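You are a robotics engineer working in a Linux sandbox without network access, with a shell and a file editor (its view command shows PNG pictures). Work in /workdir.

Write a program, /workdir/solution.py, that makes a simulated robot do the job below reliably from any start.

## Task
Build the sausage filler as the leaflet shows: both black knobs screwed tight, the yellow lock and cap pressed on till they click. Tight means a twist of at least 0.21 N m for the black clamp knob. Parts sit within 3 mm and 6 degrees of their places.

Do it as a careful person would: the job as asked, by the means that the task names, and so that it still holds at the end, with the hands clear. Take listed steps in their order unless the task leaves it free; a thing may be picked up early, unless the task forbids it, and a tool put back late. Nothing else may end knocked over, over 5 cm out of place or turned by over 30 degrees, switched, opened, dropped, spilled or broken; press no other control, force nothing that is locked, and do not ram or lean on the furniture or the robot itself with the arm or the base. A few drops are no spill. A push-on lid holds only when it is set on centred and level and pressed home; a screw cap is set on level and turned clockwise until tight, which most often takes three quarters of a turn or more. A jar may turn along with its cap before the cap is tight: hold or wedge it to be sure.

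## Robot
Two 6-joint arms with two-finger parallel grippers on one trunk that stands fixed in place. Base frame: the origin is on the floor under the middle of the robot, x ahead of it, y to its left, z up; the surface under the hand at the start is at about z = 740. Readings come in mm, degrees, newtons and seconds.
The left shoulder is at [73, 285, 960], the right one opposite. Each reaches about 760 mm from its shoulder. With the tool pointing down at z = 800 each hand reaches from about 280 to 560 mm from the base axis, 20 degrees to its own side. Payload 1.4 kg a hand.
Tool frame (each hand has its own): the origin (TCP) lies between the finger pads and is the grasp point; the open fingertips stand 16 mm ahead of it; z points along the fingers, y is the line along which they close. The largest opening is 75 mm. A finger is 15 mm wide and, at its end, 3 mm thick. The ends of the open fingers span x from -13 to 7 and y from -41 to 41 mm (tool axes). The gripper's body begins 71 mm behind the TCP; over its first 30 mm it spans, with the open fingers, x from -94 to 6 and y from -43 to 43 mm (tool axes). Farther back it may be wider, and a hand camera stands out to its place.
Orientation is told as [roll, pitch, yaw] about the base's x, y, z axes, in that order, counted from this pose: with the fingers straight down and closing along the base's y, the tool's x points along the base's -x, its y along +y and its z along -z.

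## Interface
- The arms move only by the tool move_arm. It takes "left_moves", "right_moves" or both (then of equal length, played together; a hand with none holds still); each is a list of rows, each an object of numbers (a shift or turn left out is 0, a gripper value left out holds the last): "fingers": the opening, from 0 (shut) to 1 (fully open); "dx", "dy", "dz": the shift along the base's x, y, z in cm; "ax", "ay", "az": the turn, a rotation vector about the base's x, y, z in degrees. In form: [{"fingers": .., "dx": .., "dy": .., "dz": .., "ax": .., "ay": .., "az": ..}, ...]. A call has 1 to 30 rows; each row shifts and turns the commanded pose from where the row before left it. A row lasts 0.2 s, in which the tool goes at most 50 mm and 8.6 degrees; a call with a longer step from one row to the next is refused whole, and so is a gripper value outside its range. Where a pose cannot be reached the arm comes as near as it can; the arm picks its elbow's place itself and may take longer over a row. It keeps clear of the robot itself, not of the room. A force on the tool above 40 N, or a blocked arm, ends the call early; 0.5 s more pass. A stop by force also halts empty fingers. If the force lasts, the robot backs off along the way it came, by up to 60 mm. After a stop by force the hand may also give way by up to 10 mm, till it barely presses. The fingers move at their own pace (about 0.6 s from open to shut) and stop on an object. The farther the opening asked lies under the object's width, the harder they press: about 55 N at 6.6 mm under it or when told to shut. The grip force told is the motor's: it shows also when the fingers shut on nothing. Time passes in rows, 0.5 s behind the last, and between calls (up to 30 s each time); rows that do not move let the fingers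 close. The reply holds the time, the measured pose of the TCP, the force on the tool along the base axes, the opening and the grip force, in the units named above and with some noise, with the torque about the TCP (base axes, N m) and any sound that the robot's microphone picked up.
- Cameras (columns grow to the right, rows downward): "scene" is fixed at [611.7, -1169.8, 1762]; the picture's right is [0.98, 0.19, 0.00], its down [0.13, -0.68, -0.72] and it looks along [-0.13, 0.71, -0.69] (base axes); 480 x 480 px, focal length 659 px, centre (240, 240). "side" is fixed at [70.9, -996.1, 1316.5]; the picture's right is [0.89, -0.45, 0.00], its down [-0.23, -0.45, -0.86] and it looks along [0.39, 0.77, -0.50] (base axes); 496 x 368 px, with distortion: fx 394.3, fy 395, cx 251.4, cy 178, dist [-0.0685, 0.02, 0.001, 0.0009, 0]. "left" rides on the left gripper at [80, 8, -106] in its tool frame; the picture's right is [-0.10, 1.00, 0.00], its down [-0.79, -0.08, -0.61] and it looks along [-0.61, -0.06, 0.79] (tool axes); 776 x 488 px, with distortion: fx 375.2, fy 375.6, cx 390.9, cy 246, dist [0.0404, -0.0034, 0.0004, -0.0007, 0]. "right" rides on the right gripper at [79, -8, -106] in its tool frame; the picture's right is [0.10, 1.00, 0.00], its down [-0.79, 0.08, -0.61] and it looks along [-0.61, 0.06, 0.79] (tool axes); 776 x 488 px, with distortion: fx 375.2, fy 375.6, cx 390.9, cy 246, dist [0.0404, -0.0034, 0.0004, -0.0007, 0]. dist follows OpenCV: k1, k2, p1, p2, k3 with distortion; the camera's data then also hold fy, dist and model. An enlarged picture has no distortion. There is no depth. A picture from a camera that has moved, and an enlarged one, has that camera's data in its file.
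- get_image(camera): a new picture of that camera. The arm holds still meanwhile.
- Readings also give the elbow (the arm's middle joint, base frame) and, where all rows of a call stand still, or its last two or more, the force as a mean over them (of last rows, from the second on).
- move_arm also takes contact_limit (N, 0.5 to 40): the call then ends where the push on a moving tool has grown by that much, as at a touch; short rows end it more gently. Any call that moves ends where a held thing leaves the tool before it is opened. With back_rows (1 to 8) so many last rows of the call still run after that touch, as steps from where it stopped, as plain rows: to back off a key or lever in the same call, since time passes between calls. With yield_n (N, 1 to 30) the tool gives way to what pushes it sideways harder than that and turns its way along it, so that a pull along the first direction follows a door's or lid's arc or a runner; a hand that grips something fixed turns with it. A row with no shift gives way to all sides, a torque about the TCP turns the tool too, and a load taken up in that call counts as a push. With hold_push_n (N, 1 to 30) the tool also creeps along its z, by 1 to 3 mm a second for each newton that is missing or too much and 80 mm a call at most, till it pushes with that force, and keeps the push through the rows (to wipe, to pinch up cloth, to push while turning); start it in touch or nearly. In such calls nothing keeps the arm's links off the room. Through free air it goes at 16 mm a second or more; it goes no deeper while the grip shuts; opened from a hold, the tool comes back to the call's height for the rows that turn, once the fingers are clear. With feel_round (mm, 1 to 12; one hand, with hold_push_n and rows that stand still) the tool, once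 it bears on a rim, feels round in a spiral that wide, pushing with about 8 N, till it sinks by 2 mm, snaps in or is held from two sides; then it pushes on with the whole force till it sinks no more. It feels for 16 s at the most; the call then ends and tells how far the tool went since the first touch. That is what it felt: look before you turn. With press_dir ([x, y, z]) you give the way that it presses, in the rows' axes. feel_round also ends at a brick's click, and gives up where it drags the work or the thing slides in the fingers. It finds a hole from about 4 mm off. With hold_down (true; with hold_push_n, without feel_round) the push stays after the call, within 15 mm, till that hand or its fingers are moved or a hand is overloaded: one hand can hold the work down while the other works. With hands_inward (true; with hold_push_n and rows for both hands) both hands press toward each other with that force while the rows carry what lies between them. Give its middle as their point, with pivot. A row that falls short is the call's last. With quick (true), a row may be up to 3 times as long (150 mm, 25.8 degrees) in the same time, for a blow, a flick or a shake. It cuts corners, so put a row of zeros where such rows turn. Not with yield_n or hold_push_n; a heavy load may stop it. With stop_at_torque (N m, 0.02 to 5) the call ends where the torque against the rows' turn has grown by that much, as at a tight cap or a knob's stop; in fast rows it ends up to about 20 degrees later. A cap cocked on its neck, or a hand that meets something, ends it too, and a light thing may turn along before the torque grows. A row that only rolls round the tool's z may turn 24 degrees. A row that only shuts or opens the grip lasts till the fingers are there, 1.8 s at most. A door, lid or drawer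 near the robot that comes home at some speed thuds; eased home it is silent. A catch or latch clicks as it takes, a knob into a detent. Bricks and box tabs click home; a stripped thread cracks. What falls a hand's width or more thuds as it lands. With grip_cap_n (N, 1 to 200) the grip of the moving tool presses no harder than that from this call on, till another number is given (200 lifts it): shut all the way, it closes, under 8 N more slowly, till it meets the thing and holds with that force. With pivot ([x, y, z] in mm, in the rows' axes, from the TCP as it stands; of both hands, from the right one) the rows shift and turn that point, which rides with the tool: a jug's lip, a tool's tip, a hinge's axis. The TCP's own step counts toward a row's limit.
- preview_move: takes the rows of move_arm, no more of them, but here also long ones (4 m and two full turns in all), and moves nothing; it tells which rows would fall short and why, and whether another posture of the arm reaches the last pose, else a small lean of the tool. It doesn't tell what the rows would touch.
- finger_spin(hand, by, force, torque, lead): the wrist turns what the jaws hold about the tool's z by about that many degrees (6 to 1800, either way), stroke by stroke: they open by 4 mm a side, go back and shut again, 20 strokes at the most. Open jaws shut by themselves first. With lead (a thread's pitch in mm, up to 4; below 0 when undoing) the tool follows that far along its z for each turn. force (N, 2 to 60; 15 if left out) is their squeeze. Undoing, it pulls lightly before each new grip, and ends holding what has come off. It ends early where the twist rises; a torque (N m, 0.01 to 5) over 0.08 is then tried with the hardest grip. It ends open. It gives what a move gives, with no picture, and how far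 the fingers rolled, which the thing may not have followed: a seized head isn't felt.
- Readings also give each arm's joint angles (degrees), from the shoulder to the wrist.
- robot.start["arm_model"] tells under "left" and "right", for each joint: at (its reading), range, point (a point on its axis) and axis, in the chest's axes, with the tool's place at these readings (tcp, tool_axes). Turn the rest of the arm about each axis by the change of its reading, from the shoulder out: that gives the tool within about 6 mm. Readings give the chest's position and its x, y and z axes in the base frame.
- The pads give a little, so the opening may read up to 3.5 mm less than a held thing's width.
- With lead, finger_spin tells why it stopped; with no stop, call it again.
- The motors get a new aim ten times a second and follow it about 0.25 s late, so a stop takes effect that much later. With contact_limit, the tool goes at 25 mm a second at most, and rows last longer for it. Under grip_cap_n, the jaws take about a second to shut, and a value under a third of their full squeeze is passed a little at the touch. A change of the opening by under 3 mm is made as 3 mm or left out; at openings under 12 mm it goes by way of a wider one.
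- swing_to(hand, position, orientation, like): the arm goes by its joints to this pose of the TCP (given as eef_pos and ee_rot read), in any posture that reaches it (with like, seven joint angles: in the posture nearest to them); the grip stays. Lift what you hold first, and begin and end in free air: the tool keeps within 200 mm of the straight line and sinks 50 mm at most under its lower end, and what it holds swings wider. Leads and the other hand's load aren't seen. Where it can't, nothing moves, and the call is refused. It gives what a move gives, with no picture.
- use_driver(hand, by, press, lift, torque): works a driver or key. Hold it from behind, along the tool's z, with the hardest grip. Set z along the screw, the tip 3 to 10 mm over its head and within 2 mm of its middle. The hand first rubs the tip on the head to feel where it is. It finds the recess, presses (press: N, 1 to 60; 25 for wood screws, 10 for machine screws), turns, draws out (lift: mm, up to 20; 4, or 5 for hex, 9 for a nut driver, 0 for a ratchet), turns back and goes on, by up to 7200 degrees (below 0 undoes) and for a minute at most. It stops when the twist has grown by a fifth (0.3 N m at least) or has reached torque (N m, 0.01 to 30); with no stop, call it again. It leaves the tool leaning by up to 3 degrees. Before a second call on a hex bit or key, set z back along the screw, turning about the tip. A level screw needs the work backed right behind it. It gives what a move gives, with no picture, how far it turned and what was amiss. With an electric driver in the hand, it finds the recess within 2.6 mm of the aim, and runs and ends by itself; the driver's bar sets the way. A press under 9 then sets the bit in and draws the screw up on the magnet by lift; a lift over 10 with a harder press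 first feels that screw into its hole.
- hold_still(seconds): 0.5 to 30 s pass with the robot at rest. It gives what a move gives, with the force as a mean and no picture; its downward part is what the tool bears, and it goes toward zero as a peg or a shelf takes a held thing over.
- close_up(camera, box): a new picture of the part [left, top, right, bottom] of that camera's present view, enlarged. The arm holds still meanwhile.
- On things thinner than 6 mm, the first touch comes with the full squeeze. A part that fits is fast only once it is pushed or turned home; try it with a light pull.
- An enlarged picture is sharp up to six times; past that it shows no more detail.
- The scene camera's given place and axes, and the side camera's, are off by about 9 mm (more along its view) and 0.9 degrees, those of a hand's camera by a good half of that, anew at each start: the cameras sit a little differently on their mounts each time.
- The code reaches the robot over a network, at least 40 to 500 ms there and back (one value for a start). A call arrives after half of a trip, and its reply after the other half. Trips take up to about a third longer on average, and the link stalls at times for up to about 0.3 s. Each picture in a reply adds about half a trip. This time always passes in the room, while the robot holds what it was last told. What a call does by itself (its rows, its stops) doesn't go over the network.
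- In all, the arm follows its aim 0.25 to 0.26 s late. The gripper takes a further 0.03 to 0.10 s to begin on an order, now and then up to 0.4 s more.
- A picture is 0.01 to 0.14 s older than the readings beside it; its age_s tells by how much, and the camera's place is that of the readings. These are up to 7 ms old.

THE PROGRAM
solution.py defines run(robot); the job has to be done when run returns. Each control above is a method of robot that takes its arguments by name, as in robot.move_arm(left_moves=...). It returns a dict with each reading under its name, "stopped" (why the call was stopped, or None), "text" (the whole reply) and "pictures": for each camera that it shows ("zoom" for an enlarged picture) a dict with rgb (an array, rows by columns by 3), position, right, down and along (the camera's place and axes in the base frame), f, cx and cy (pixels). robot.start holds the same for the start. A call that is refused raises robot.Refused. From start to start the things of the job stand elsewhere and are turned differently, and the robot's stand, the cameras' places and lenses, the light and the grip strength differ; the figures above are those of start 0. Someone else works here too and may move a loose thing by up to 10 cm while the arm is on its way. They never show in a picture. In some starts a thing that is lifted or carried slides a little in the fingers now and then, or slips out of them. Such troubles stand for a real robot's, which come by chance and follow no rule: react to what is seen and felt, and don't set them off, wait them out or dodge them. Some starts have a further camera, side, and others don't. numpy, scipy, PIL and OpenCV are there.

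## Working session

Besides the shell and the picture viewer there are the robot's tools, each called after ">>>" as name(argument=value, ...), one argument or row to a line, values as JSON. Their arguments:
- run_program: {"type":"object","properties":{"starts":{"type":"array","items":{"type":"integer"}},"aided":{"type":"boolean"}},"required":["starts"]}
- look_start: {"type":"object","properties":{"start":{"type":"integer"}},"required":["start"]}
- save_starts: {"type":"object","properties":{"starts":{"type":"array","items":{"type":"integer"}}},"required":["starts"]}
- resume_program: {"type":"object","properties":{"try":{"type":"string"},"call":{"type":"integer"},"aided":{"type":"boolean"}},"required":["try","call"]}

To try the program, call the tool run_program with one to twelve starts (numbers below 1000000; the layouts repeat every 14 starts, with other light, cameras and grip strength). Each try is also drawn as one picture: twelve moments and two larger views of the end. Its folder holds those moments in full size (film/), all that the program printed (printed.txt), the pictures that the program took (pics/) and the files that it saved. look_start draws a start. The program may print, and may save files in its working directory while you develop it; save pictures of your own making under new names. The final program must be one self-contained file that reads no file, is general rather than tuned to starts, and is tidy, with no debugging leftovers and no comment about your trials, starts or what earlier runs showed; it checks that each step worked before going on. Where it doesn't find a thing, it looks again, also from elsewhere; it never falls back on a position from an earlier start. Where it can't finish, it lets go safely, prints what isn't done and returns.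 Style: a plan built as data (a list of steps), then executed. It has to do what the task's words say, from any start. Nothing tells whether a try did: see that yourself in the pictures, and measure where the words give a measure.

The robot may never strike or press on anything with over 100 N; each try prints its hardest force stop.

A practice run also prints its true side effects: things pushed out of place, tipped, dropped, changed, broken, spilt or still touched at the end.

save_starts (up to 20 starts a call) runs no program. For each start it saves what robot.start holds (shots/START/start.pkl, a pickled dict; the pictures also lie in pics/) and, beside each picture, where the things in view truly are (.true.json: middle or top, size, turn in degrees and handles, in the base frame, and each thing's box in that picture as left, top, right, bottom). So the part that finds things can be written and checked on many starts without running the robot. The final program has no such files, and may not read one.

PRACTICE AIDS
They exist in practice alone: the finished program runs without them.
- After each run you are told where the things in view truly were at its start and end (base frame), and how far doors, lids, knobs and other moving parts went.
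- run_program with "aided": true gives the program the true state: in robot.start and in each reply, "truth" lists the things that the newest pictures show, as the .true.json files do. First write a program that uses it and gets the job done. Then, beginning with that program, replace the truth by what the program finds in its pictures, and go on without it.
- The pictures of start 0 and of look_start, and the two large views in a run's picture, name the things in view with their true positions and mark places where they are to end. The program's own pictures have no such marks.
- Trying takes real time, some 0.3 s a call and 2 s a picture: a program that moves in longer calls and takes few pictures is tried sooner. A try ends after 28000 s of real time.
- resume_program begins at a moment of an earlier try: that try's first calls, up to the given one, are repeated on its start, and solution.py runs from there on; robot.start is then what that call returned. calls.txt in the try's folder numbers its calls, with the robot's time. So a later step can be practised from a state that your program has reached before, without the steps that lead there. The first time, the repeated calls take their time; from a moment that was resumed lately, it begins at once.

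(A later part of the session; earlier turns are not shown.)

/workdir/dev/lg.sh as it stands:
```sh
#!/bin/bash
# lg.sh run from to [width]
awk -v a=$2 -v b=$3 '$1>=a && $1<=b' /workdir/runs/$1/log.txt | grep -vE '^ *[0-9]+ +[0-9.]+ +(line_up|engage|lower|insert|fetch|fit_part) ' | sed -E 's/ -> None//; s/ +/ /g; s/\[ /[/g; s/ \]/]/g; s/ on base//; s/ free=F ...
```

```bash
cd /workdir && cat src/c_parts.py
```

```text
# ---------------------------------------------------------------- the things

ROD_X, ROD_RADIUS, ROD_TOP = 72.1, 3.95, 203.0
CUP_FLOOR, CUP_TOP, SOCKET_TOP = 55.1, 67.0, 59.6
SLOT_BACK, SLOT_FRONT = -56.1, -61.8
NOZZLE_SEAT, LOCK_SEAT = shift(0, -56.5, 34) @ turn("x", 90), shift(0, -58.95, SOCKET_TOP)
KNOB_SEATS, CAP_SEAT = (shift(ROD_X, 0, 183), shift(-ROD_X, 0, 183)), shift(z=226)


def mirrored(side, low, high):
    xs = sorted((side * low[0], side * high[0]))
    return Block((xs[0], *low[1:]), (xs[1], *high[1:]))


def base_shape(rough=False):
    """The base about its cup's axis, the socket towards -y. The rough one has only the edges that red borders on."""
    solids = [Block((-94.3, -69.3, 5), (94.3, 59.3, 11.4)), Tube(51, 12, CUP_FLOOR), Tube(51, CUP_FLOOR, 65, 45.8),
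              Tube(51, 65, CUP_TOP, 47.5), Block((-25.8, SLOT_BACK, 12), (25.8, -44, SOCKET_TOP))]
    edges = [circle(51.05, CUP_TOP), circle(47.5, CUP_TOP), circle(13.8, CUP_FLOOR, count=36),
             line((-18.6, SLOT_BACK, SOCKET_TOP), (18.6, SLOT_BACK, SOCKET_TOP), 10)]
    walls = [(0, 0, 15, 60, 51.05, 51.05)]
    for s in (1, -1):
        solids += [mirrored(s, (18.6, -65.9, 12), (25.8, SLOT_BACK, SOCKET_TOP)),
                   mirrored(s, (12, -65.9, 12), (18.6, SLOT_FRONT, SOCKET_TOP)),
                   Tube(ROD_RADIUS, 12, ROD_TOP - 1, at=(s * ROD_X, 0)),
                   Tube(7.6, 12, 19, at=(s * ROD_X, 0)), Tube(7.6, 164, 171, at=(s * ROD_X, 0))]
        edges += [line((s * x, -65.9, 15), (s * x, -65.9, 50), 10) for x in (25.85, 11.95)]
        corners = [(11.95, -65.9), (11.95, SLOT_FRONT), (18.6, SLOT_FRONT), (18.6, SLOT_BACK)]
        edges += [line((s * a[0], a[1], SOCKET_TOP), (s * b[0], b[1], SOCKET_TOP)) for a, b in zip(corners, corners[1:])]
        edges.append(circle(2.9, ROD_TOP, (s * ROD_X, 0), 16))
        walls += [(s * ROD_X, 0, 25, 160, ROD_RADIUS, ROD_RADIUS), (s * ROD_X, 0, 175, 202, ROD_RADIUS, ROD_RADIUS)]
    corners = [(-1, -1), (1, -1), (1, 1), (-1, 1)]
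    for a, b in zip(corners, corners[1:] + corners[:1]):
        inward = -np.r_[np.add(a, b), 0]
        edges += [line((94.5 * a[0], 64.5 * a[1] - 5.05, z), (94.5 * b[0], 64.5 * b[1] - 5.05, z), 24, facing)
                  for z, facing in ((11.5, inward), (5.0, -inward))]
    return Shape(solids, edges[2:3] + edges[-8:]) if rough else Shape(solids, edges, walls)


def finger_shape():
    """One finger in the tool's axes, its pad on y = 0, as the hand's camera sees its outline."""
    outer = [(6.05, 3.09, 15), (6.4, 7.64, -11.36), (6.96, 25.3, -54.36)]
    lower = [(5.04, 0.07, 16), (-4.76, 0.07, 16), (-17.28, 0.07, 2.03), (-38.97, 1.5, -22.06)]
    edges = [line(a, b, 14) for a, b in zip(outer, outer[1:])] + [line((6.05, 0.3, 16), (6.05, 2, 16))]
    edges += [line(a, b, 10, (0, -1, 0)) for a, b in zip(lower, lower[1:])]
    return Shape([Block((0, 3, -40), (1, 4, -39))], edges)


def nozzle_shape():
    """The nozzle along z from the back of its flange; y points up."""
    edges = [circle(8.15, 90), circle(6.1, 90)] + [line((x, 17.4, 0), (x, 17.4, 4.8)) for x in (-17.7, 17.7)]
    edges += [rectangle(17.7, 17.3, z) for z in (0, 4.8)]
    solids = [slab(17.5, 17.1, 0.2, 4.6), Tube(10.4, 4.6, 22), Tube(9.2, 22, 46), Tube(8, 46, 90)]
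    return Shape(solids, edges, [(0, 0, 4.8, 18, 10.55, 10.55), (0, 0, 18, 73, 10.55, 8.15), (0, 0, 73, 90, 8.15, 8.15)])


def lock_shape():
    edges = [rectangle(20, 6.45, 0), rectangle(20, 6.45, 18.05), rectangle(18, 4.45, 20.05), uprights(20, 6.45, 0, 18),
             rectangle(17.65, 2.5, -6.05), rectangle(16.65, 1.5, -7.05), uprights(17.65, 2.5, -6, 0)]
    return Shape([slab(19.8, 6.25, 0.2, 18), slab(18, 4.45, 18, 19.9), slab(17.45, 2.3, -6.1, 0.2)], edges)


def ring_shape(radius, bore, top, bottom=0.0):
    edges = [circle(r, z) for r in (radius, bore) for z in (bottom, top)]
    walls = [(0, 0, bottom, top, radius, radius)] if top - bottom > 8 else []
    return Shape([Tube(radius - 0.1, bottom, top, bore + 0.1)], edges, walls)


def seal_shape():
    return Shape([Tube(44.7, 1, 3.2, 28.1), Tube(43.9, 0, 3.9, 28.1)], [circle(44.85, 3.3), circle(45, 1), circle(28, 4), circle(28, 0.1)])


def barrel_shape():
    edges = [circle(45.05, 108.9, count=30), circle(41.95, 110.1), circle(45.05, 1)]
    return Shape([Tube(44.9, 0, 109, 42.05), Tube(44.2, 109, 110, 42.05)], edges, [(0, 0, 3, 107, 45.05, 45.05)])


def piston_shape():
    solids = [Tube(41, 0, 15), Tube(12.2, 15, 24.2), Tube(6.2, 24, 153), slab(4.25, 4.25, 153, 168), Tube(3.3, 168, 178.5)]
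    edges = [circle(41.1, 15), circle(41.1, 1.5), circle(12.4, 24.3, count=24), circle(2.4, 179.2, count=12),
             rectangle(4.46, 4.46, 167.9), rectangle(3.46, 3.46, 168.9), uprights(4.46, 4.46, 154, 167.9)]
    return Shape(solids, edges, [(0, 0, 27, 150, 6.55, 6.55), (0, 0, 169, 178, 3.45, 3.45)])


def bridge_shape():
    edges = [rectangle(88, 21.9, 0), rectangle(88, 21.9, 9.6), uprights(88, 21.9, 0, 9.6), circle(7.64, 9.6)]
    return Shape([slab(87.9, 21.8, 0, 9.5)], edges + [circle(4.67, 9.6, (x, 0)) for x in (-ROD_X, ROD_X)])


def wheel_shape():
    solids = [Tube(44.3, 0, 12, 35.5), Tube(42.3, 12, 13.9, 35.5), slab(10.7, 10.7, 0, 13.7),
              slab(35.5, 3.3, 2, 7.2), slab(3.3, 35.5, 2, 7.2)]
    edges = [circle(r, z, count=48) for r, z in ((44.4, 2), (44.4, 11.9), (42.4, 14), (35.4, 14), (35.4, 0.3))]
    edges += [rectangle(10.8, 10.8, 13.8), rectangle(4.92, 4.92, 13.8)]
    for angle, y in itertools.product((0, 90, 180, 270), (-3.4, 3.4)):
        edges.append(line(*carry(turn("z", angle), [(10.8, y, 7.3), (35.4, y, 7.3)])))
    return Shape(solids, edges)


def cap_shape():
    return Shape([Tube(8.9, 0, 15), Tube(4, 15, 16.8)], [circle(9, 0), circle(9, 15)], [(0, 0, 0, 15, 9, 9)])


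BASE, ROUGH_BASE, FINGER = base_shape(), base_shape(True), finger_shape()
SEAL_BOARD = Shape([slab(50, 50, 0, 8)] + [Block((-50, y - 3, 8), (50, y + 3, 13.8)) for y in (-25, 25)],
                   [rectangle(50, 50, 8)] + [line((-50, y, 14), (50, y, 14)) for y in (-28, -22, 22, 28)])
BRIDGE_REST = Shape([slab(75, 28, 0, 8)] + [Block((x - 3, -28, 8), (x + 3, 28, 15.8)) for x in (-48, 48)])
LEAFLET = Shape([Block((0, -210, 0), (195, 210, 265), [(-2, 0, 1, 0)])])
BLADE = Shape([Block((-60, -0.6, -11), (7.2, 9, 16.8), [(0, 1, 0.172, 6.5), (-1, 0, 0.92, 20.2)]),
               Block((-96, -0.6, -75), (7.2, 27, -11), [(0, 1, 0.41, 3.9), (-1, 0, 0.92, 20.2)])])
PALM = Shape([Block((-96, -46, -130), (9, 46, -62))])
HOUSING = Shape([Block((-99, -49, -108), (12, 49, -66)), Block((-84, -40, -225), (-4, 40, -108)),
                 Block((-4, -16, -130), (66, 16, -96)), Block((64, -22, -124), (96, 22, -90), [(0.8, 0, 0.6, 13)])])
STAND = Shape([Block((120, -465, 828), (163, 465, 897))])
PAD = np.array([(6.2, -60), (6.2, 16), (-4.8, 16), (-74.7, -60)])


# ---------------------------------------------------------------- ways to hold them

@dataclass
class Grip:
    """The tool's pose on a part, and the fingers' gap on it and on the way to it.

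    A rough grip only moves a part about. A grip that comes in askew turns the part square as the fingers shut.
    """
    tool: np.ndarray
    width: float
    opening: float
    cost: float = 0.0
    rough: bool = False
    skew: np.ndarray = None

    @property
    def approach(self):
        return self.tool if self.skew is None else self.skew @ self.tool


def pinch(point, heading, tilt, depth):
    """The tool's pose with the point in the middle of the pads and the fingertips that far below it."""
    corners = carry(hand_at((0, 0, 0), 0, tilt), np.c_[PAD[:, 0], np.zeros(4), PAD[:, 1]])
    low = int(corners[:, 2].argmin())
    level = corners[low, 2] + depth
    sides = [np.interp(level, side[:, 2], side[:, 0]) for side in (corners[low::-1], corners[low:])]
    return shift(*point) @ turn("z", heading) @ hand_at((-np.mean(sides), 0, -level), 0, tilt)


TILTS = (-24, -12, 0, 10, 18, 26, 34, 41, 47, 53)


def pinches(points, headings, depth, width, opening, cost=0.0, rough=False, frame=np.eye(4), tilts=TILTS):
    return [Grip(frame @ pinch(point, heading, tilt, depth), width, opening, cost + (abs(tilt - 8) / 35) ** 2, rough)
            for point, heading, tilt in itertools.product(points, headings, tilts)]


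def leaning(grips, angle):
    """Rough grips that lean to either side about the lower fingertip, for parts that lie close to something tall."""
    found = []
    for grip, side in itertools.product(grips, (1, -1)):
        tip = grip.tool @ shift(0, side * (grip.width / 2 + 4), 16)
        tool = tip @ turn("x", side * angle) @ inverse(tip) @ grip.tool
        depth = (inverse(grip.tool) @ tool)[2, 3]
        found.append(Grip(grip.tool @ shift(z=depth), grip.width, grip.width + 12, grip.cost + 3, True,
                          tool @ shift(z=-depth) @ inverse(grip.tool)))
    return found


def upright_grips(height, depth, width, opening, lean):
    grips = pinches([(0, 0, height)], (0,), depth, width, opening)
    return grips + leaning(grips[1:3], lean)


def nozzle_grips():
    """Grips on the tube that keep clear of the flange, and rough ones on the flange's edges."""
    grips, lying, flange = [], turn("x", -90) @ turn("z", -90), slab(17.8, 18, 0, 4.8)
    for along, roll in itertools.product((19, 27, 36, 46), (0, -15, 15, -30, 30)):
        cost = abs(along - 24) / 30 + abs(roll) / 25
        grips += pinches([(along, 0, 0)], (0, 180), 10.5, 20, 38, cost, frame=turn("z", roll) @ lying)
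    rim = np.vstack([np.linspace(a, b, 30) for a, b in zip(PAD, PAD[1:])])
    pads = np.vstack([np.insert(rim, 1, y, axis=1) for y in (-12, 12)])
    grips = [grip for grip in grips if flange.distance(carry(grip.tool, pads)).min() > 2.5]
    return grips + pinches([(2.4, 0, 4)], (0, 180), 10, 35.6, 52, 2, True, lying, TILTS + (60,))


def lock_grips():
    lying, tilts = turn("x", -90), (-31, -26, 28, 36, 42, 47, 53)
    ends = pinches([(0, -13, 0)], (90, -90), 5.6, 40, 56, frame=lying, tilts=tilts)
    rough = (pinches([(0, -10, 0)], (90, -90), 5.6, 40, 56, 0.2, True, lying)
             + pinches([(0, -6.5, 0)], (0, 180), 5.6, 27, 44, 0.5, True, lying))
    return ends + rough + leaning([grip for k, grip in enumerate(rough) if k % len(TILTS) < 3], 9)


def bridge_grips():
    grips = pinches([(x, 0, 5) for x in (0, -15, 15)], (0,), 6.5, 44, 62)
    return grips + [replace(grip, opening=75, cost=grip.cost + abs(skew) / 12, skew=turn("z", skew))
                    for grip in grips[:len(TILTS)] for skew in (-34, -25, -14, 14, 25, 34)]


def spins(count):
    return np.array([turn("z", angle) for angle in np.arange(count) * 360 / count])


@dataclass(eq=False)
class Kind:
    """A kind of part: how it looks, how it lies on the table, which turns leave it the same, how to hold it."""
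    name: str
    shape: Shape
    hue: str
    lying: np.ndarray
    yaws: np.ndarray
    symmetry: np.ndarray
    grips: list
    weight: float
    count: int = 1
    perch: float = 0.0

    @property
    def centre(self):
        return self.shape.skin.mean(0)


ROUND, FLAT = spins(24), np.eye(4)
NOZZLE = Kind("nozzle", nozzle_shape(), "white", shift(0, 42, 18.1) @ turn("x", 96.6), spins(30), spins(1),
              nozzle_grips(), 0.3)
LOCK = Kind("yellow lock", lock_shape(), "yellow", shift(0, 6.5, 6.45) @ turn("x", 90), spins(24), spins(2),
            lock_grips(), 0.1)
RING = Kind("blue ring", seal_shape(), "blue", FLAT, spins(1), ROUND,
            pinches([(0, 0, 2)], (0,), 5.5, 46, 24), 0.2, perch=14)
BARREL = Kind("barrel", barrel_shape(), "white", FLAT, spins(1), ROUND,
              pinches([(0, 43.5, 101), (0, -43.5, 101)], (0,), 10, 3, 24, tilts=TILTS + (61,)), 2.0)
PISTON = Kind("piston", piston_shape(), "white", FLAT, spins(1), spins(4),
              pinches([(0, 0, 128)], range(0, 90, 15), 14, 13, 56, tilts=TILTS[3:] + (62, 70, 78)), 2.0)
BRIDGE = Kind("red bridge", bridge_shape(), "red", FLAT, spins(48)[:24], spins(2), bridge_grips(), 1.0,
              perch=16)
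WASHER = Kind("washer", ring_shape(12, 4.45, 3.9), "white", FLAT, spins(1), ROUND,
              upright_grips(2.2, 2.2, 24, 38, 4.5), 0.0, 2)
KNOB = Kind("black knob", ring_shape(15.05, 4.28, 16.9, 4.1), "black", FLAT, spins(1), ROUND,
            upright_grips(10.5, 7.5, 30, 46, 16), 0.2, 2)
WHEEL = Kind("hand wheel", wheel_shape(), "black", FLAT, spins(24)[:6], spins(4),
             pinches([(0, 0, 11.3)], (0,), 3.6, 21.6, 36)
             + [Grip(turn("z", 45) @ grip.tool, 9, 24, grip.cost + 1.5)
                for grip in pinches([(0, 40, 8), (0, -40, 8)], (0,), 6, 9, 24)], 0.6)
CAP = Kind("yellow cap", cap_shape(), "yellow", FLAT, spins(1), ROUND, upright_grips(9, 6.5, 18, 34, 16), 0.0)
KINDS = (BRIDGE, RING, WHEEL, BARREL, PISTON, LOCK, KNOB, CAP, NOZZLE, WASHER)
```

```bash
cd /workdir && for p in "7 334" "7 372" "11 199" "5 244" "13 228" "0 0"; do set -- $p; echo "== $1 $2"; grep -A18 -E "^$2 move_arm" runs/040_start$1/replies.txt | grep -E "^[0-9]+ move|gripper_width|grasp_force|_force|sound|stopped" | cut -c1-220; done; grep -n "blue ring" runs/040_start0/log.txt | cut -c1-200 | head; grep -n "blue ring" runs/040_start10/log.txt | cut -c1-200 | head; cat src/i_rig.py
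```

```text
== 7 334
334 move_arm {} clock: 705.1
left_force: [1.2, -0.2, -0.3]
left_gripper_width: 0.0
left_grasp_force: 41.2
right_force: [0.4, 0.8, 4.3]
right_gripper_width: 50.0
right_grasp_force: 0.1
== 7 372
372 move_arm {} clock: 782.2
left_force: [1.0, -1.4, -2.1]
left_gripper_width: 0.0
left_grasp_force: 41.6
right_force: [-0.6, 0.1, 3.2]
right_gripper_width: 58.0
right_grasp_force: 0.0
== 11 199
199 move_arm {} clock: 512.3
left_force: [2.5, 2.3, 1.7]
left_gripper_width: 51.9
left_grasp_force: 0.1
right_force: [-0.9, 0.2, 4.8]
right_gripper_width: 48.8
right_grasp_force: 0.1
== 5 244
244 move_arm {} clock: 522.0
left_force: [-0.1, -1.2, 5.9]
left_gripper_width: 28.1
left_grasp_force: 0.1
right_force: [2.7, -1.3, 0.8]
right_gripper_width: 0.0
right_grasp_force: 36.6
== 13 228
228 move_arm {} clock: 513.2
left_force: [-1.3, -0.3, 0.4]
left_gripper_width: 46.1
left_grasp_force: 0.0
right_force: [1.4, 1.0, -0.6]
right_gripper_width: 0.0
right_grasp_force: 42.1
== 0 0
227: 289  584.8 do fit_part blue ring
228: 289  584.8  fit_part fit_part blue ring
229: 289  584.8   left_at_work fit_part blue ring
230: 289  584.8   bring fit_part blue ring
231: 289  584.8    fetch fit_part blue ring
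232: 289  584.8     uncover Kind(name='blue ring', shape=<<run_path>.Shape object at 0x7
233: 289  584.8     take blue ring Move(left tilt 0->0 cost 2.4)
236: 293  596.2      sight left blue ring . 16 -> True sup 0.86/185 err [-1.4  0.1 -2.8] on base est [-134.9  290.1   13.4] true [-132.6  289.2   16. ] tilt 0.0/0 yaw -60.0/-80.0
238: 295  598.9      sight left blue ring . 5 -> True sup 0.68/353 err [-1.4  0.2 -2.7] on base est [-134.9  290.2   13.5] true [-132.6  289.2   16. ] tilt 0.0/0 yaw -60.0/-80.0
239: 295  598.9      grasp left blue ring . 40.00
253: 283  726.3 do fit_part blue ring
254: 283  726.3  fit_part fit_part blue ring
255: 283  726.3   left_at_work fit_part blue ring
256: 283  726.3   bring fit_part blue ring
257: 283  726.3    fetch fit_part blue ring
258: 283  726.3     uncover Kind(name='blue ring', shape=<<run_path>.Shape object at 0x7
259: 283  726.3     take blue ring Move(left tilt 10->10 cost 1.7)
262: 287  737.2      sight left blue ring . 16 -> True sup 0.91/199 err [-1.   3.9  0.7] on base est [274.9 342.9  17.7] true [270.8 340.9  16. ] tilt 0.0/0 yaw 45.0/-106.0
264: 289  740.5      sight left blue ring . 5 -> True sup 0.68/382 err [-1.3  4.7  0.8] on base est [275.  343.7  17.8] true [270.8 340.9  16. ] tilt 0.0/0 yaw 45.0/-106.0
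265: 289  740.5      grasp left blue ring . 40.00


# ---------------------------------------------------------------- the robot's controls

class Rig:
    """The robot with both arms, driven by joint paths."""

    def __init__(self, robot):
        self.robot = robot
        self.arms = [Arm(name, robot.start) for name in ("left", "right")]
        self.clicked = False

    def other(self, arm):
        return self.arms[arm is self.arms[0]]

    def call(self, control, moving, **arguments):
        """Runs a control and takes in its readings. Tells whether it ran to its end."""
        reply = getattr(self.robot, control)(**arguments)
        ended = not reply["stopped"] and "commanded pose is now" not in reply["text"]
        for arm in self.arms:
            arm.read(reply, arm in moving and not ended)
        self.clicked |= bool(re.search("heard:.*(click|snap)", reply["text"]))
        for arm in moving:
            if arm.held and "left the tool" in reply["text"]:
                raise Setback(f"the {arm.held.kind.name} has slipped from the fingers")
        return ended

    def regain(self, arm):
        """Sets the arm's aim anew: after a stop it is known only to within the joints' friction."""
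        told = chain(arm.side, arm.aim)[0] @ FINGERS_DOWN
        with contextlib.suppress(self.robot.Refused):
            arm.astray = not self.call("swing_to", [arm], hand=arm.name, position=told[:3, 3].tolist(),
                                       orientation=Rotation.from_matrix(told[:3, :3]).as_euler("xyz", degrees=True).tolist(),
                                       like=np.insert(arm.aim, 2, 0).tolist())

    def send(self, aims, rest=0, **options):
        """Leads arms through their aims together and lets them rest for some rows."""
        rows = {arm: arm.rows(path) for arm, path in aims.items()}
        count = max(map(len, rows.values())) + rest
        for arm, path in aims.items():
            rows[arm] += [{}] * (count - len(rows[arm]))
            arm.aim = path[-1]
        return all(self.call("move_arm", aims, **{arm.name + "_moves": rows[arm][k:k + 30] for arm in aims}, **options)
                   for k in range(0, count, 30))

    def follow(self, paths, pace=35.0, rest=3, free=True, force=(0, 0, 0), **options):
        """Leads arms along joint paths; free tells that they touch nothing."""
        spread = paced([arm.side for arm in paths], list(paths.values()), pace)
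        ended = self.send({arm: arm.aims(path, force) for arm, path in zip(paths, spread)}, rest, **options)
        for arm in paths:
            if free and not arm.astray:
                arm.learn()
        return ended

    def swing(self, goals, rest=3):
        """Leads arms together straight to these joint angles."""
        return self.follow({arm: np.linspace(arm.joints, goal, 40) for arm, goal in goals.items()}, rest=rest)

    def fingers(self, arm, gap, **options):
        row = {"fingers": float(np.clip(gap / WIDEST, 0, 1))}
        return self.call("move_arm", [arm], **{arm.name + "_moves": [row]}, **options)

    def picture(self, arm, points=None):
        """A picture of the hand's camera, enlarged as far as it still holds these points."""
        zoom = 1.0
        if points is not None:
            local = carry(inverse(arm.tool @ arm.mount), points)
            focal, centre, size = arm.lens
            pixels = (local[:, :2] / np.maximum(local[:, 2:], 20) * focal + centre).clip(0, size)
            zoom = min(5.0, (size / (np.ptp(pixels, axis=0) + 30)).min())
        if zoom < 1.25:
            picture = self.robot.get_image(camera=arm.name)["pictures"][arm.name]
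        else:
            half = size / zoom / 2
            middle = ((pixels.min(0) + pixels.max(0)) / 2).clip(half, size - half)
            picture = self.robot.close_up(camera=arm.name, box=np.r_[middle - half, middle + half].tolist())["pictures"]["zoom"]
        arm.locate(camera_pose(picture) @ inverse(arm.told_mount))
        return picture

    def look(self, arm, points=None):
        picture = self.picture(arm, points)
        return arm.view(picture)
```

```bash
cd /workdir && grep -E '!!!!|FAILED|####' runs/040_start6/log.txt | cut -c1-150; grep -E 'compare|sidle|sight_held|take |=take' runs/040_start6/log.txt | sed -E 's/ +/ /g; s/<<run[^>]*>[^>]*>//' | cut -c1-210 | sed -n 6,32p
```

```text
  54  105.4 #### checkpoint before step 1 cpu 34
 116  262.5 #### checkpoint before step 2 cpu 51
 116  262.5 #### checkpoint before step 3 cpu 51
 646 2165.2  !!!! Setback: the nozzle does not go in. engage < insert < fit_part < do
 659 2198.1  !!!! Setback: the nozzle is not where it was laid. lay_down < back_out < do
 659 2198.1 #### FAILED fit part (nozzle)
 659 2198.1 #### checkpoint before step 3 cpu 73
 81 180.5 =take -> True opening 19.3
 88 198.1 take washer Move(right tilt 10->10 cost 1.2)
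 97 213.5 sight_held right 6 -> True sup 0.89/81 open 22.9 err [ 3.3 -3.6 0.9] tilt 0.5
 97 213.5 =take -> True opening 22.9
 116 262.5 take nozzle Move(right tilt 7->0 cost 2.4)
 126 285.4 sight_held right 6 -> True sup 0.89/81 open 19.3 err [-2.6 -2.3 2.5] tilt 97.1
 126 285.4 =take -> True opening 19.3
 128 290.9 sight_held right 8 -> True sup 0.92/81 open 19.3 err [ 3.4 -1.8 -0.3] tilt 90.8
 131 297.7 sight_held right 4  -> True sup 0.89/75 open 19.3 err [ 3.1 -0.9 0.1] tilt 90.7
 133 297.7 compare right nozzle [ 0. -56.5 78. ] -> True sup 0.83/1067 0.79/371 true [ 6.2 -97.8 96. ] relerr [-0.2 -0.1 0.4] base [ 2.5 -1.1 -0.4 0.1] tilt 90.6/1 yaw 0.5/1
 141 312.2 sight_held right 4  -> True sup 0.87/76 open 19.3 err [ 3.9 -1.3 1.1] tilt 90.3
 143 312.2 compare right nozzle [ 0. -56.5 78. ] None -> True sup 0.83/1068 0.82/365 true [ 10.1 -98.8 104. ] relerr [-0.2 -0.6 0.7] base [ 3.4 -0.9 0.3 0.2] tilt 90.1/1 yaw 1.0/1
 143 312.2 sidle right [ 0. -56.5 34. ] 44 0
 162 382.3 =sidle -> True offset [ 5.6 4.1 97.3 3.1 2.7 1.2]
 175 407.1 sight_held right 4  -> True sup 0.79/75 open 19.3 err [ 1.9 -3.5 -0.7] tilt 97.1
 177 407.1 compare right nozzle [ 0. -56.5 78. ] None -> True sup 0.84/1383 0.74/310 true [-16.7 -86.5 176. ] relerr [-0.9 -0.3 -0.1] base [ 1.8 -2.8 -0.4 -0.3] tilt 97.2/15 yaw 1.9/3
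 177 407.1 sidle right [ 0. -56.5 34. ] 44 1
 205 501.2 =sidle -> True offset [ 8.4 29.6 106.3 9.3 2.3 1.4]
 219 520.7 sight_held right 4  -> True sup 0.76/75 open 19.3 err [ 3. -0.7 1.2] tilt 109.8
 221 520.7 compare right nozzle [ 0. -56.5 78. ] None -> True sup 0.83/1310 0.78/182 true [ 7.8 -45.4 200. ] relerr [-0.9 0. 1. ] base [ 3.2 -0.3 0.3 0. ] tilt 110.9/20 yaw 1.3/2
 221 520.7 sidle right [ 0. -56.5 34. ] 44 2
 251 631.1 =sidle -> True offset [-22.9 45.2 145.8 14.2 -2.9 1.3]
 265 686.5 sight_held right 4  -> True sup 0.84/76 open 19.3 err [ 3.8 -0.6 0.2] tilt 102.0
 267 686.5 compare right nozzle [ 0. -56.5 78. ] None -> True sup 0.84/1335 0.81/184 true [-17.1 -57.3 193. ] relerr [-0.8 0.4 0.9] base [ 4.3 -0.8 -0.7 0. ] tilt 102.0/13 yaw 0.1/1
 267 686.5 sidle right [ 0. -56.5 34. ] 44 3
 298 838.8 =sidle -> True offset [-12.4 50.9 152.2 13.5 -4.7 1. ]
 313 895.2 sight_held right 4  -> True sup 0.89/75 open 19.3 err [ 4.7 -0.7 -0.1] tilt 103.9
```

```bash
cd /workdir && dev/lg.sh 040_start6 128 176 190 | grep -v "sight_held"; cat src/e_arm.py
```

```text
 129 297.7 ! move_arm {} left hand out of reach, approached as far as the arm can: row 23 (row 23: the arm would meet the other arm; short by 12 mm and 1 degrees)
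 129 297.7 drive left [67.5 27.1 72.6 57.2 112.4 78.4] -> True q [66 26 73 57 112 77] F [-2 8 -3]
 129 297.7 watch right [0 -56.5 78] 58 left
 133 297.7 compare right nozzle [0 -56.5 78] -> True sup 0.83/1067 0.79/371 true [6.2 -97.8 96] relerr [-0.2 -0.1 0.4] base [2.5 -1.1 -0.4 0.1] tilt 90.6/1 yaw 0.5/1
 134 300.4 ! move_arm {} right hand out of reach, approached as far as the arm can: row 1 (row 1: the arm would meet the other arm; short by 4 mm and 0 degrees)
 134 300.4 glide right [450.6 -184.3 826.8] 4 -> True miss [-4.1 -6.5 -16.2 -0.8 0.7 -0.7] F [2 -1 -3]
 137 306.8 ! move_arm {} right hand out of reach, approached as far as the arm can: row 4 (row 4: the arm would meet the other arm; short by 4 mm and 0 degrees)
 139 312.2 settle right [452.1 -184 826.3] [22.4 -0.2 5.1] 2.00 5 True miss [-7.1 -4.3 -24.1 -0.3 0.4 -0.9] F [6 2 -0]
 143 312.2 compare right nozzle [0 -56.5 78] None -> True sup 0.83/1068 0.82/365 true [10.1 -98.8 104] relerr [-0.2 -0.6 0.7] base [3.4 -0.9 0.3 0.2] tilt 90.1/1 yaw 1.0/1
 143 312.2 sidle right [0 -56.5 34] 44 0
 144 318.5 glide right [446.9 -188.3 829.4] 4 -> True miss [-11.5 -7.7 -39.2 -1.3 2.5 -0.5] F [-10 -2 -0]
 145 320.7 ! move_arm {} right hand out of reach, approached as far as the arm can: row 8 (row 8: the arm would meet the other arm; short by 5 mm and 0 degrees)
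 150 339 settle right [446.9 -188.3 829.4] [22.4 -0.2 5.3] 1.00 miss [-15 -9.2 -46.9 -1.8 2.8 -0.8] F [3 1 1]
 152 347.3 glide right [446.8 -188.2 820.4] 2 force=[-0 0 -0.5] -> True miss [-14.4 -10.3 -49.9 -2.1 2.3 -0.2] F [2 1 2]
 153 348.5 ! move_arm {} right hand out of reach, approached as far as the arm can: row 3 (row 3: the arm would meet the other arm; short by 5 mm and 1 degrees)
 154 349.7 glide right [445.8 -184.6 820.4] 2 force=[-0.5 1.9 -1] -> True miss [-30.9 -12.3 -94.5 -3.5 4.6 0.2] F [-8 -2 -1]
 155 350.8 ! move_arm {} right hand out of reach, approached as far as the arm can: row 2 (row 2: the arm would meet the other arm; short by 28 mm and 2 degrees)
 156 356.8 glide right [456.5 -181.7 818.3] 2 force=[3.5 2.5 -1] -> True miss [-31.5 -13.5 -102.2 -4.4 5.3 0.5] F [4 0 2]
 157 357.8 ! move_arm {} right hand out of reach, approached as far as the arm can: row 2 (row 2: the arm would meet the other arm; short by 31 mm and 2 degrees)
 159 367.2 glide right [454.4 -182.8 812.4] 2 force=[2.3 1.1 -1.5] -> True miss [-18.7 -9.5 -52.2 -2.7 -1.5 0.7] F [5 1 1]
 162 382.3 glide right [451.1 -184.2 807.4] 2 force=[-0 0 -0.5] -> True miss [-5.3 -5.3 -68.1 -2.2 -3.4 -1.2] F [9 2 -0]
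 162 382.3 =sidle -> True offset [5.6 4.1 97.3 3.1 2.7 1.2]
 163 388.9 dip miss [-0.7 -3.2 -60.6 -0.8 -3.9 -0.1] dq [-0.16, 7.55, -13.5, 17.07, -1.4, -0.61] F [-0 1 1]
 164 389.9 ! move_arm {} right hand out of reach, approached as far as the arm can: row 2 (row 2: joint 4 at its end (1 is at the shoulder); short by 43 mm and 1 degrees)
 166 393.2 ! move_arm {} right hand out of reach, approached as far as the arm can: row 1 (row 1: joint 4 at its end (1 is at the shoulder); short by 29 mm and 5 degrees)
 168 397.2 ! move_arm {} right hand out of reach, approached as far as the arm can: row 1 (row 1: joint 4 at its end (1 is at the shoulder); short by 16 mm and 3 degrees)
 170 400.6 ! move_arm {} right hand out of reach, approached as far as the arm can: row 1 (row 1: joint 4 at its end (1 is at the shoulder); short by 32 mm and 5 degrees)
 172 404.6 ! move_arm {} right hand out of reach, approached as far as the arm can: row 1 (row 1: joint 4 at its end (1 is at the shoulder); short by 16 mm and 3 degrees)
 173 407.1 settle right [452.6 -183.9 827] [22.4 -0.2 5.3] 2.00 5 True miss [21.9 -6.5 -97.1 -3.2 -15.2 -1] F [8 1 -1]


# ---------------------------------------------------------------- the arms

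SHOULDER = np.array([60.0, 300.0, 960.0])
REACH_OUT, UPPER_ARM, FOREARM, WRIST, ELBOW_BEND = 20.0, 264.0, 252.2, 74.1, 13.76
TOOL = np.array([44.0, 0.0, 166.2])
LOWEST = np.array([-148.0, -88.0, 2.0, -88.0, 2.0, -118.0])
HIGHEST = np.array([173.0, 118.0, 175.0, 88.0, 178.0, 118.0])
PLAY = np.array([0.3, 0.5, 0.5, 0.5, 0.58, 0.58])
USUAL_LAG = np.c_[PLAY, np.tile((0.055, -0.02, 0), (6, 1))]
NUDGES = np.vstack([np.zeros(6), 0.01 * np.eye(6)])
STIFFNESS = np.array([40.0, 45.0, 55.0, 10.0, 10.0, 9.0])
BACKLASH = np.array([0.16, 0.07, 0.02, 0.02, 0.05, 0.06])
OTHER_FINGER = np.diag([1.0, -1.0, 1.0, 1.0])
WIDEST = 75.0


def turns(axis, angles):
    i, j = ((1, 2), (2, 0), (0, 1))[axis]
    angles = np.radians(angles)
    out = np.zeros(np.shape(angles) + (3, 3))
    out[..., axis, axis] = 1
    out[..., i, i] = out[..., j, j] = np.cos(angles)
    out[..., j, i] = np.sin(angles)
    out[..., i, j] = -out[..., j, i]
    return out


def chain(side, joints):
    """The tool's poses, and the places of the shoulder, the elbow, the two wrist joints and the wrist's motor."""
    q = np.moveaxis(np.asarray(joints, float), -1, 0)
    swing = turns(2, -side * q[0])
    shoulder = SHOULDER * (1, side, 1) + REACH_OUT * swing[..., 0]
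    elbow = shoulder + UPPER_ARM * (swing @ turns(1, q[1]))[..., 2]
    wrist = elbow + FOREARM * (swing @ turns(1, q[1] + q[2] - ELBOW_BEND))[..., 2]
    pitch = swing @ turns(1, q[1] + q[2] + q[3])
    knuckle = wrist + WRIST * pitch[..., 2]
    tool = np.zeros(q.shape[1:] + (4, 4))
    tool[..., :3, :3] = pitch @ turns(0, side * (90 - q[4])) @ turns(2, -side * q[5])
    tool[..., :3, 3] = knuckle + tool[..., :3, :3] @ TOOL
    tool[..., 3, 3] = 1
    return tool, np.stack([shoulder, elbow, wrist, knuckle, knuckle - 58 * pitch[..., 0]], -2)


def solve(side, tools):
    """The joint angles that give the tool's poses; NaN where they are out of reach."""
    tools = np.asarray(tools, float)
    knuckle = tools[..., :3, 3] - tools[..., :3, :3] @ TOOL - SHOULDER * (1, side, 1)
    swing = np.degrees(np.arctan2(knuckle[..., 1], knuckle[..., 0]))
    rest = turns(2, -swing) @ tools[..., :3, :3]
    pitch = np.degrees(np.arctan2(rest[..., 0, 2], rest[..., 2, 2])) % 360
    rest = turns(1, -pitch) @ rest
    sway = np.degrees(np.arctan2(-rest[..., 1, 2], rest[..., 2, 2]))
    spin = np.degrees(np.arctan2(-rest[..., 0, 1], rest[..., 0, 0]))
    out = np.hypot(knuckle[..., 0], knuckle[..., 1]) - REACH_OUT - WRIST * np.sin(np.radians(pitch))
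    up = knuckle[..., 2] - WRIST * np.cos(np.radians(pitch))
    cosine = (out ** 2 + up ** 2 - UPPER_ARM ** 2 - FOREARM ** 2) / (2 * UPPER_ARM * FOREARM)
    bend = np.arccos(np.where(np.abs(cosine) <= 1, cosine, np.nan))
    lift = np.degrees(np.arctan2(out, up) - np.arctan2(FOREARM * np.sin(bend), UPPER_ARM + FOREARM * np.cos(bend)))
    elbow = np.degrees(bend) + ELBOW_BEND
    return np.stack([-side * swing, lift, elbow, pitch - lift - elbow, 90 - side * sway, -side * spin], -1)


def headroom(joints):
    """How many degrees the joints keep from their limits and from a stretched elbow."""
    lowest = np.maximum(LOWEST, (-80, -88, ELBOW_BEND + 8, -88, 12, -118))
    highest = np.minimum(HIGHEST, (100, 118, 175, 88, 168, 118))
    return np.nan_to_num(np.minimum(joints - lowest, highest - joints).min(-1), nan=-90)


def hand_points():
    """Points of one finger, its pad on y = 0, and of the rest of the hand, in the tool's axes."""
    finger = [(x, y, z) for z in spaced(-62, 16)
              for x in spaced(np.interp(z, (-52, -41, 16), (-96, -59, -5)), 6.5, 8)
              for y in (0, np.interp(z, (-54, -11, 15), (25.5, 7.7, 3.1)))]
    return np.array(finger), np.vstack([solid.skin(14) for solid in HOUSING.solids])


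FINGER_POINTS, HOUSING_POINTS = hand_points()


def hand_skin(opening):
    finger = FINGER_POINTS + (0, opening / 2, 0)
    return np.vstack([finger, finger * (1, -1, 1), HOUSING_POINTS])


class Arm:
    """What is known of one arm. Its joints' readings are off by the offsets and lag behind their aim."""

    def __init__(self, name, start):
        self.name, self.side = name, 1 if name == "left" else -1
        self.shoulder = SHOULDER * (1, self.side, 1)
        self.offsets, self.root = np.zeros(6), np.eye(4)
        self.lag, self.doubt = USUAL_LAG.copy(), np.tile(np.diag([0.15, 0.025, 0.025, 0.15]) ** 2, (6, 1, 1))
        self.held = self.grip = self.aim = self.push = None
        self.read(start, True)
        picture = start["pictures"][name]
        self.mount = self.seen_mount = self.told_mount = inverse(chain(self.side, self.reading)[0]) @ camera_pose(picture)
        self.lens = picture["f"], np.array([picture["cx"], picture["cy"]]), np.array(picture["rgb"].shape[1::-1], float)

    def read(self, reply, reset):
        rotation = Rotation.from_euler("xyz", reply[self.name + "_ee_rot"], degrees=True).as_matrix()
        self.reading = np.delete(np.array(reply[self.name + "_joint angles"], float), 2)
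        self.opening = float(reply[self.name + "_gripper_width"])
        self.force = np.array(reply[self.name + "_force"], float)
        self.torque = np.array(reply[self.name + "_ft_torque"], float)
        self.locate(pose(rotation, reply[self.name + "_eef_pos"]) @ FINGERS_DOWN, reset)

    def locate(self, told_tool, reset=False):
        reading = solve(self.side, told_tool)
        if np.isfinite(reading).all():
            self.reading = reading
        if reset:
            self.aim, self.push, self.astray = self.reading.copy(), np.zeros(6), True
        self.sensed = self.reading + BACKLASH * np.clip((self.reading - self.aim + self.push) / (0.8 * PLAY), -1, 1)
        if self.held is not None:
            self.held.at = self.tool @ self.grip

    def hold(self, part, at):
        """Takes the part to be in the fingers at that pose, turned about a round part's axis as before."""
        if part.kind.symmetry is ROUND:
            at = at @ turn("z", bearing((inverse(at) @ part.at)[:, 0]))
        self.held, self.grip, part.at = part, inverse(self.tool) @ at, at

    @property
    def joints(self):
        return self.sensed + self.offsets

    @property
    def tool(self):
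        return self.tools(self.joints)

    def tools(self, joints):
        return self.root @ chain(self.side, joints)[0]

    def solve(self, tools):
        return solve(self.side, inverse(self.root) @ tools)

    def posture(self, swing, radius, tilt, twist=0.0, height=990.0):
        """The joints for a hand in the arm's own plane, turned about its axis by the twist."""
        spot = self.shoulder * (1, 1, 0) + carry(turn("z", swing), (radius, 0, height))
        return solve(self.side, hand_at(spot, swing, tilt) @ turn("z", -twist))

    def hand(self):
        """The fingers and the palm as bodies."""
        tool, gap = self.tool, shift(0, self.opening / 2)
        return [Body(BLADE, tool @ gap), Body(BLADE, tool @ OTHER_FINGER @ gap), Body(PALM, tool)]

    def view(self, picture):
        view = View(picture, Body(None, self.tool @ self.mount))
        view.screen(self.hand())
        return view

    def rates(self, joints, point):
        """How a point given in the tool's axes moves with each joint, in mm a degree."""
        moved = self.tools(joints[..., None, :] + NUDGES)
        places = moved[..., :3, :3] @ point + moved[..., :3, 3]
        return (places[..., 1:, :] - places[..., :1, :]) / 0.01

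    def give(self, joints, force, point=(0, 0, 0)):
        """How far the aim must lie beyond the joints for the tool to push with that force."""
        torques = (self.rates(joints, np.array(point, float)) @ np.asarray(force, float)[..., None])[..., 0]
        return torques * np.degrees(1) ** 2 / 1000 / STIFFNESS

    def aims(self, path, force=(0, 0, 0)):
        """The aims that draw the joints along a path in spite of their friction, their load and a force to exert."""
        pushes = self.give(path, force, (0, 0, 0) if self.held is None else self.grip[:3, 3])
        if self.held is not None:
            pushes += self.give(path, self.held.kind.weight * UP, carry(self.grip, self.held.kind.centre))
        pushes = self.push + np.minimum(np.arange(1, len(path) + 1) / min(len(path), 3), 1)[:, None] * (pushes - self.push)
        moves = np.diff(np.vstack([self.joints, path]), axis=0)
        down, up = ((self.lag_terms(path, way) * self.lag).sum(-1) + way * BACKLASH for way in (-1, 1))
        lead = (self.aim - self.push + self.offsets - self.joints).clip(down[0] - 0.2, up[0] + 0.2)
        done, out = np.zeros(6), []
        for k, move in enumerate(moves):
            done = np.where(done * move < 0, 0, done) + move
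            lead = np.where(done > 0.08, up[k], np.where(done < -0.08, down[k], lead))
            out.append(path[k] - self.offsets + lead)
        self.driven, self.push = np.sign(done) * (np.abs(done) > 0.08), pushes[-1]
        return np.array(out) + pushes

    def lag_terms(self, joints, way):
        """What a joint's lag is made of when it is driven that way: friction, friction under load, sag and bias."""
        tools, places = chain(self.side, joints[..., None, :] + NUDGES)
        energy = places[..., 2] @ (0, 9, 9, 3.5, 0) + 10 * (tools[..., 2, :] @ (-44, 0, -110, 1))
        load = (energy[..., :1] - energy[..., 1:]) / 0.01 * np.degrees(1) ** 2 / 1000 / STIFFNESS
        return np.stack(np.broadcast_arrays(way, way * np.abs(load), load, 1), -1)

    def learn(self):
        """Learns from what the joints that were just driven through free air fell short by."""
        terms = self.lag_terms(self.joints, self.driven)
        usual, bound = (terms * USUAL_LAG).sum(1), 0.55 + 0.05 * np.abs(terms[:, 2])
        short = np.clip(self.aim - self.push - self.reading, usual - bound, usual + bound)
        for k in np.flatnonzero(self.driven):
            spread = self.doubt[k] @ terms[k]
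            gain = spread / (terms[k] @ spread + 0.2 ** 2)
            self.lag[k] += gain * (short[k] - terms[k] @ self.lag[k])
            self.doubt[k] += np.diag([0.05, 0, 0, 0.06]) ** 2 - np.outer(gain, spread)

    def rows(self, aims):
        """The rows that lead through these aims, split where a step would be too long."""
        rows, tools = [], chain(self.side, np.vstack([self.aim, aims]))[0]
        for a, b in zip(tools, tools[1:]):
            step = between(a, b) * (0.1, 0.1, 0.1, 1, 1, 1)
            count = int(max(norm(step[:3]) / 4.9, norm(step[3:]) / 8.5)) + 1
            rows += [dict(zip(("dx", "dy", "dz", "ax", "ay", "az"), (step / count).tolist()))] * count
        return rows


def paced(side, paths, pace):
    """Spreads joint paths of equal length over rows, with a soft start and end; pace is in mm a row."""
    costs = []
    for arm_side, path in zip(side, paths):
        tools = chain(arm_side, path)[0]
        steps = np.array([between(a, b) for a, b in zip(tools, tools[1:])])
        costs += [np.linalg.norm(steps[:, :3], axis=1), 6.5 * np.linalg.norm(steps[:, 3:], axis=1),
                  5.0 * np.abs(np.diff(path, axis=0)).max(1)]
    covered = np.r_[0, np.cumsum(np.max(costs, 0) + 1e-9)]
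    count = int(np.ceil(covered[-1] / pace))
    speeds = np.r_[0.35, 0.7, np.ones(count - 2), 0.7, 0.35] if count > 2 else np.ones(max(count, 1))
    marks = np.cumsum(speeds) / speeds.sum() * covered[-1]
    return [np.stack([np.interp(marks, covered, column) for column in path.T], 1) for path in paths]


def joined(*corners):
    """A fine path through joint angles."""
    parts = [np.linspace(a, b, int(np.abs(b - a).max() / 2) + 2)[1:] for a, b in zip(corners, corners[1:])]
    return np.vstack([corners[0], *parts])
```

```bash
cd /workdir && grep -A24 -E "^(129|134) move_arm" runs/040_start6/replies.txt | cut -c1-420 | grep -vE "gripper|grasp|torque|chest"; grep -h "out of reach" runs/040_*/log.txt | grep -oE "\(row [0-9]+: [^;]*" | sed -E 's/row [0-9]+: //' | sort | uniq -c;  for s in 0 5 7 10 11 13; do grep -H "out of reach" runs/040_start$s/log.txt | cut -c1-230 | head -3; done
```

```text
129 move_arm {} clock: 297.7
left_eef_pos: [279.4, -141.7, 1009.7]
left_ee_rot: [-27.4, -26.0, 24.0]
left_force: [-1.8, 7.9, -3.1]
left_joint angles: [66.6, 24.2, 0.0, 73.8, 52.2, 113.1, 77.9]
left_elbow: [111.0, 181.9, 1201.1]
left hand out of reach, approached as far as the arm can: row 23 (row 23: the arm would meet the other arm; short by 12.0 mm and 1.0 degrees)
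right_eef_pos: [450.9, -173.1, 842.9]
right_ee_rot: [3.3, 0.2, -72.2]
right_force: [1.5, -1.6, -3.5]
right_joint angles: [11.6, 33.8, 0.0, 92.6, 50.4, 89.4, 83.9]
right_elbow: [223.0, -265.9, 1179.1]
left joints allow a turn about the tool's z of: [0.0, -30.0]
134 move_arm {} clock: 300.4
left_eef_pos: [279.9, -141.9, 1008.3]
left_ee_rot: [-27.3, -26.0, 24.1]
left_force: [-2.1, 8.3, -3.7]
left_joint angles: [66.6, 24.4, 0.0, 73.8, 52.2, 113.2, 78.1]
left_elbow: [110.9, 181.1, 1199.9]
right_eef_pos: [451.2, -172.9, 843.2]
right_ee_rot: [3.4, 0.2, -72.2]
right_force: [1.6, -0.6, -2.9]
right_joint angles: [11.6, 33.7, 0.0, 92.5, 50.4, 89.4, 83.9]
right_elbow: [223.0, -265.9, 1179.7]
right hand out of reach, approached as far as the arm can: row 1 (row 1: the arm would meet the other arm; short by 4.0 mm and 0.0 degrees)
right joints allow a turn about the tool's z of: [30.0, 0.0]
135 move_arm {} clock: 302.8
left_eef_pos: [280.0, -142.1, 1008.5]
left_ee_rot: [-27.4, -26.0, 24.2]
left_force: [-2.5, 7.5, -3.4]
     25 (joint 4 at its end (1 is at the shoulder)
      1 (the arm can't take that pose from this posture
     19 (the arm would meet the other arm
runs/040_start5/log.txt:  81  186.2    ! move_arm {} left hand out of reach, approached as far as the arm can: row 1 (row 1: the arm can't take that pose from this posture; short by 0.0 mm and 3.0 degrees)
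runs/040_start5/log.txt: 173  409.6      ! move_arm {} right hand out of reach, approached as far as the arm can: row 19 (row 19: the arm would meet the other arm; short by 11.0 mm and 1.0 degrees)
```

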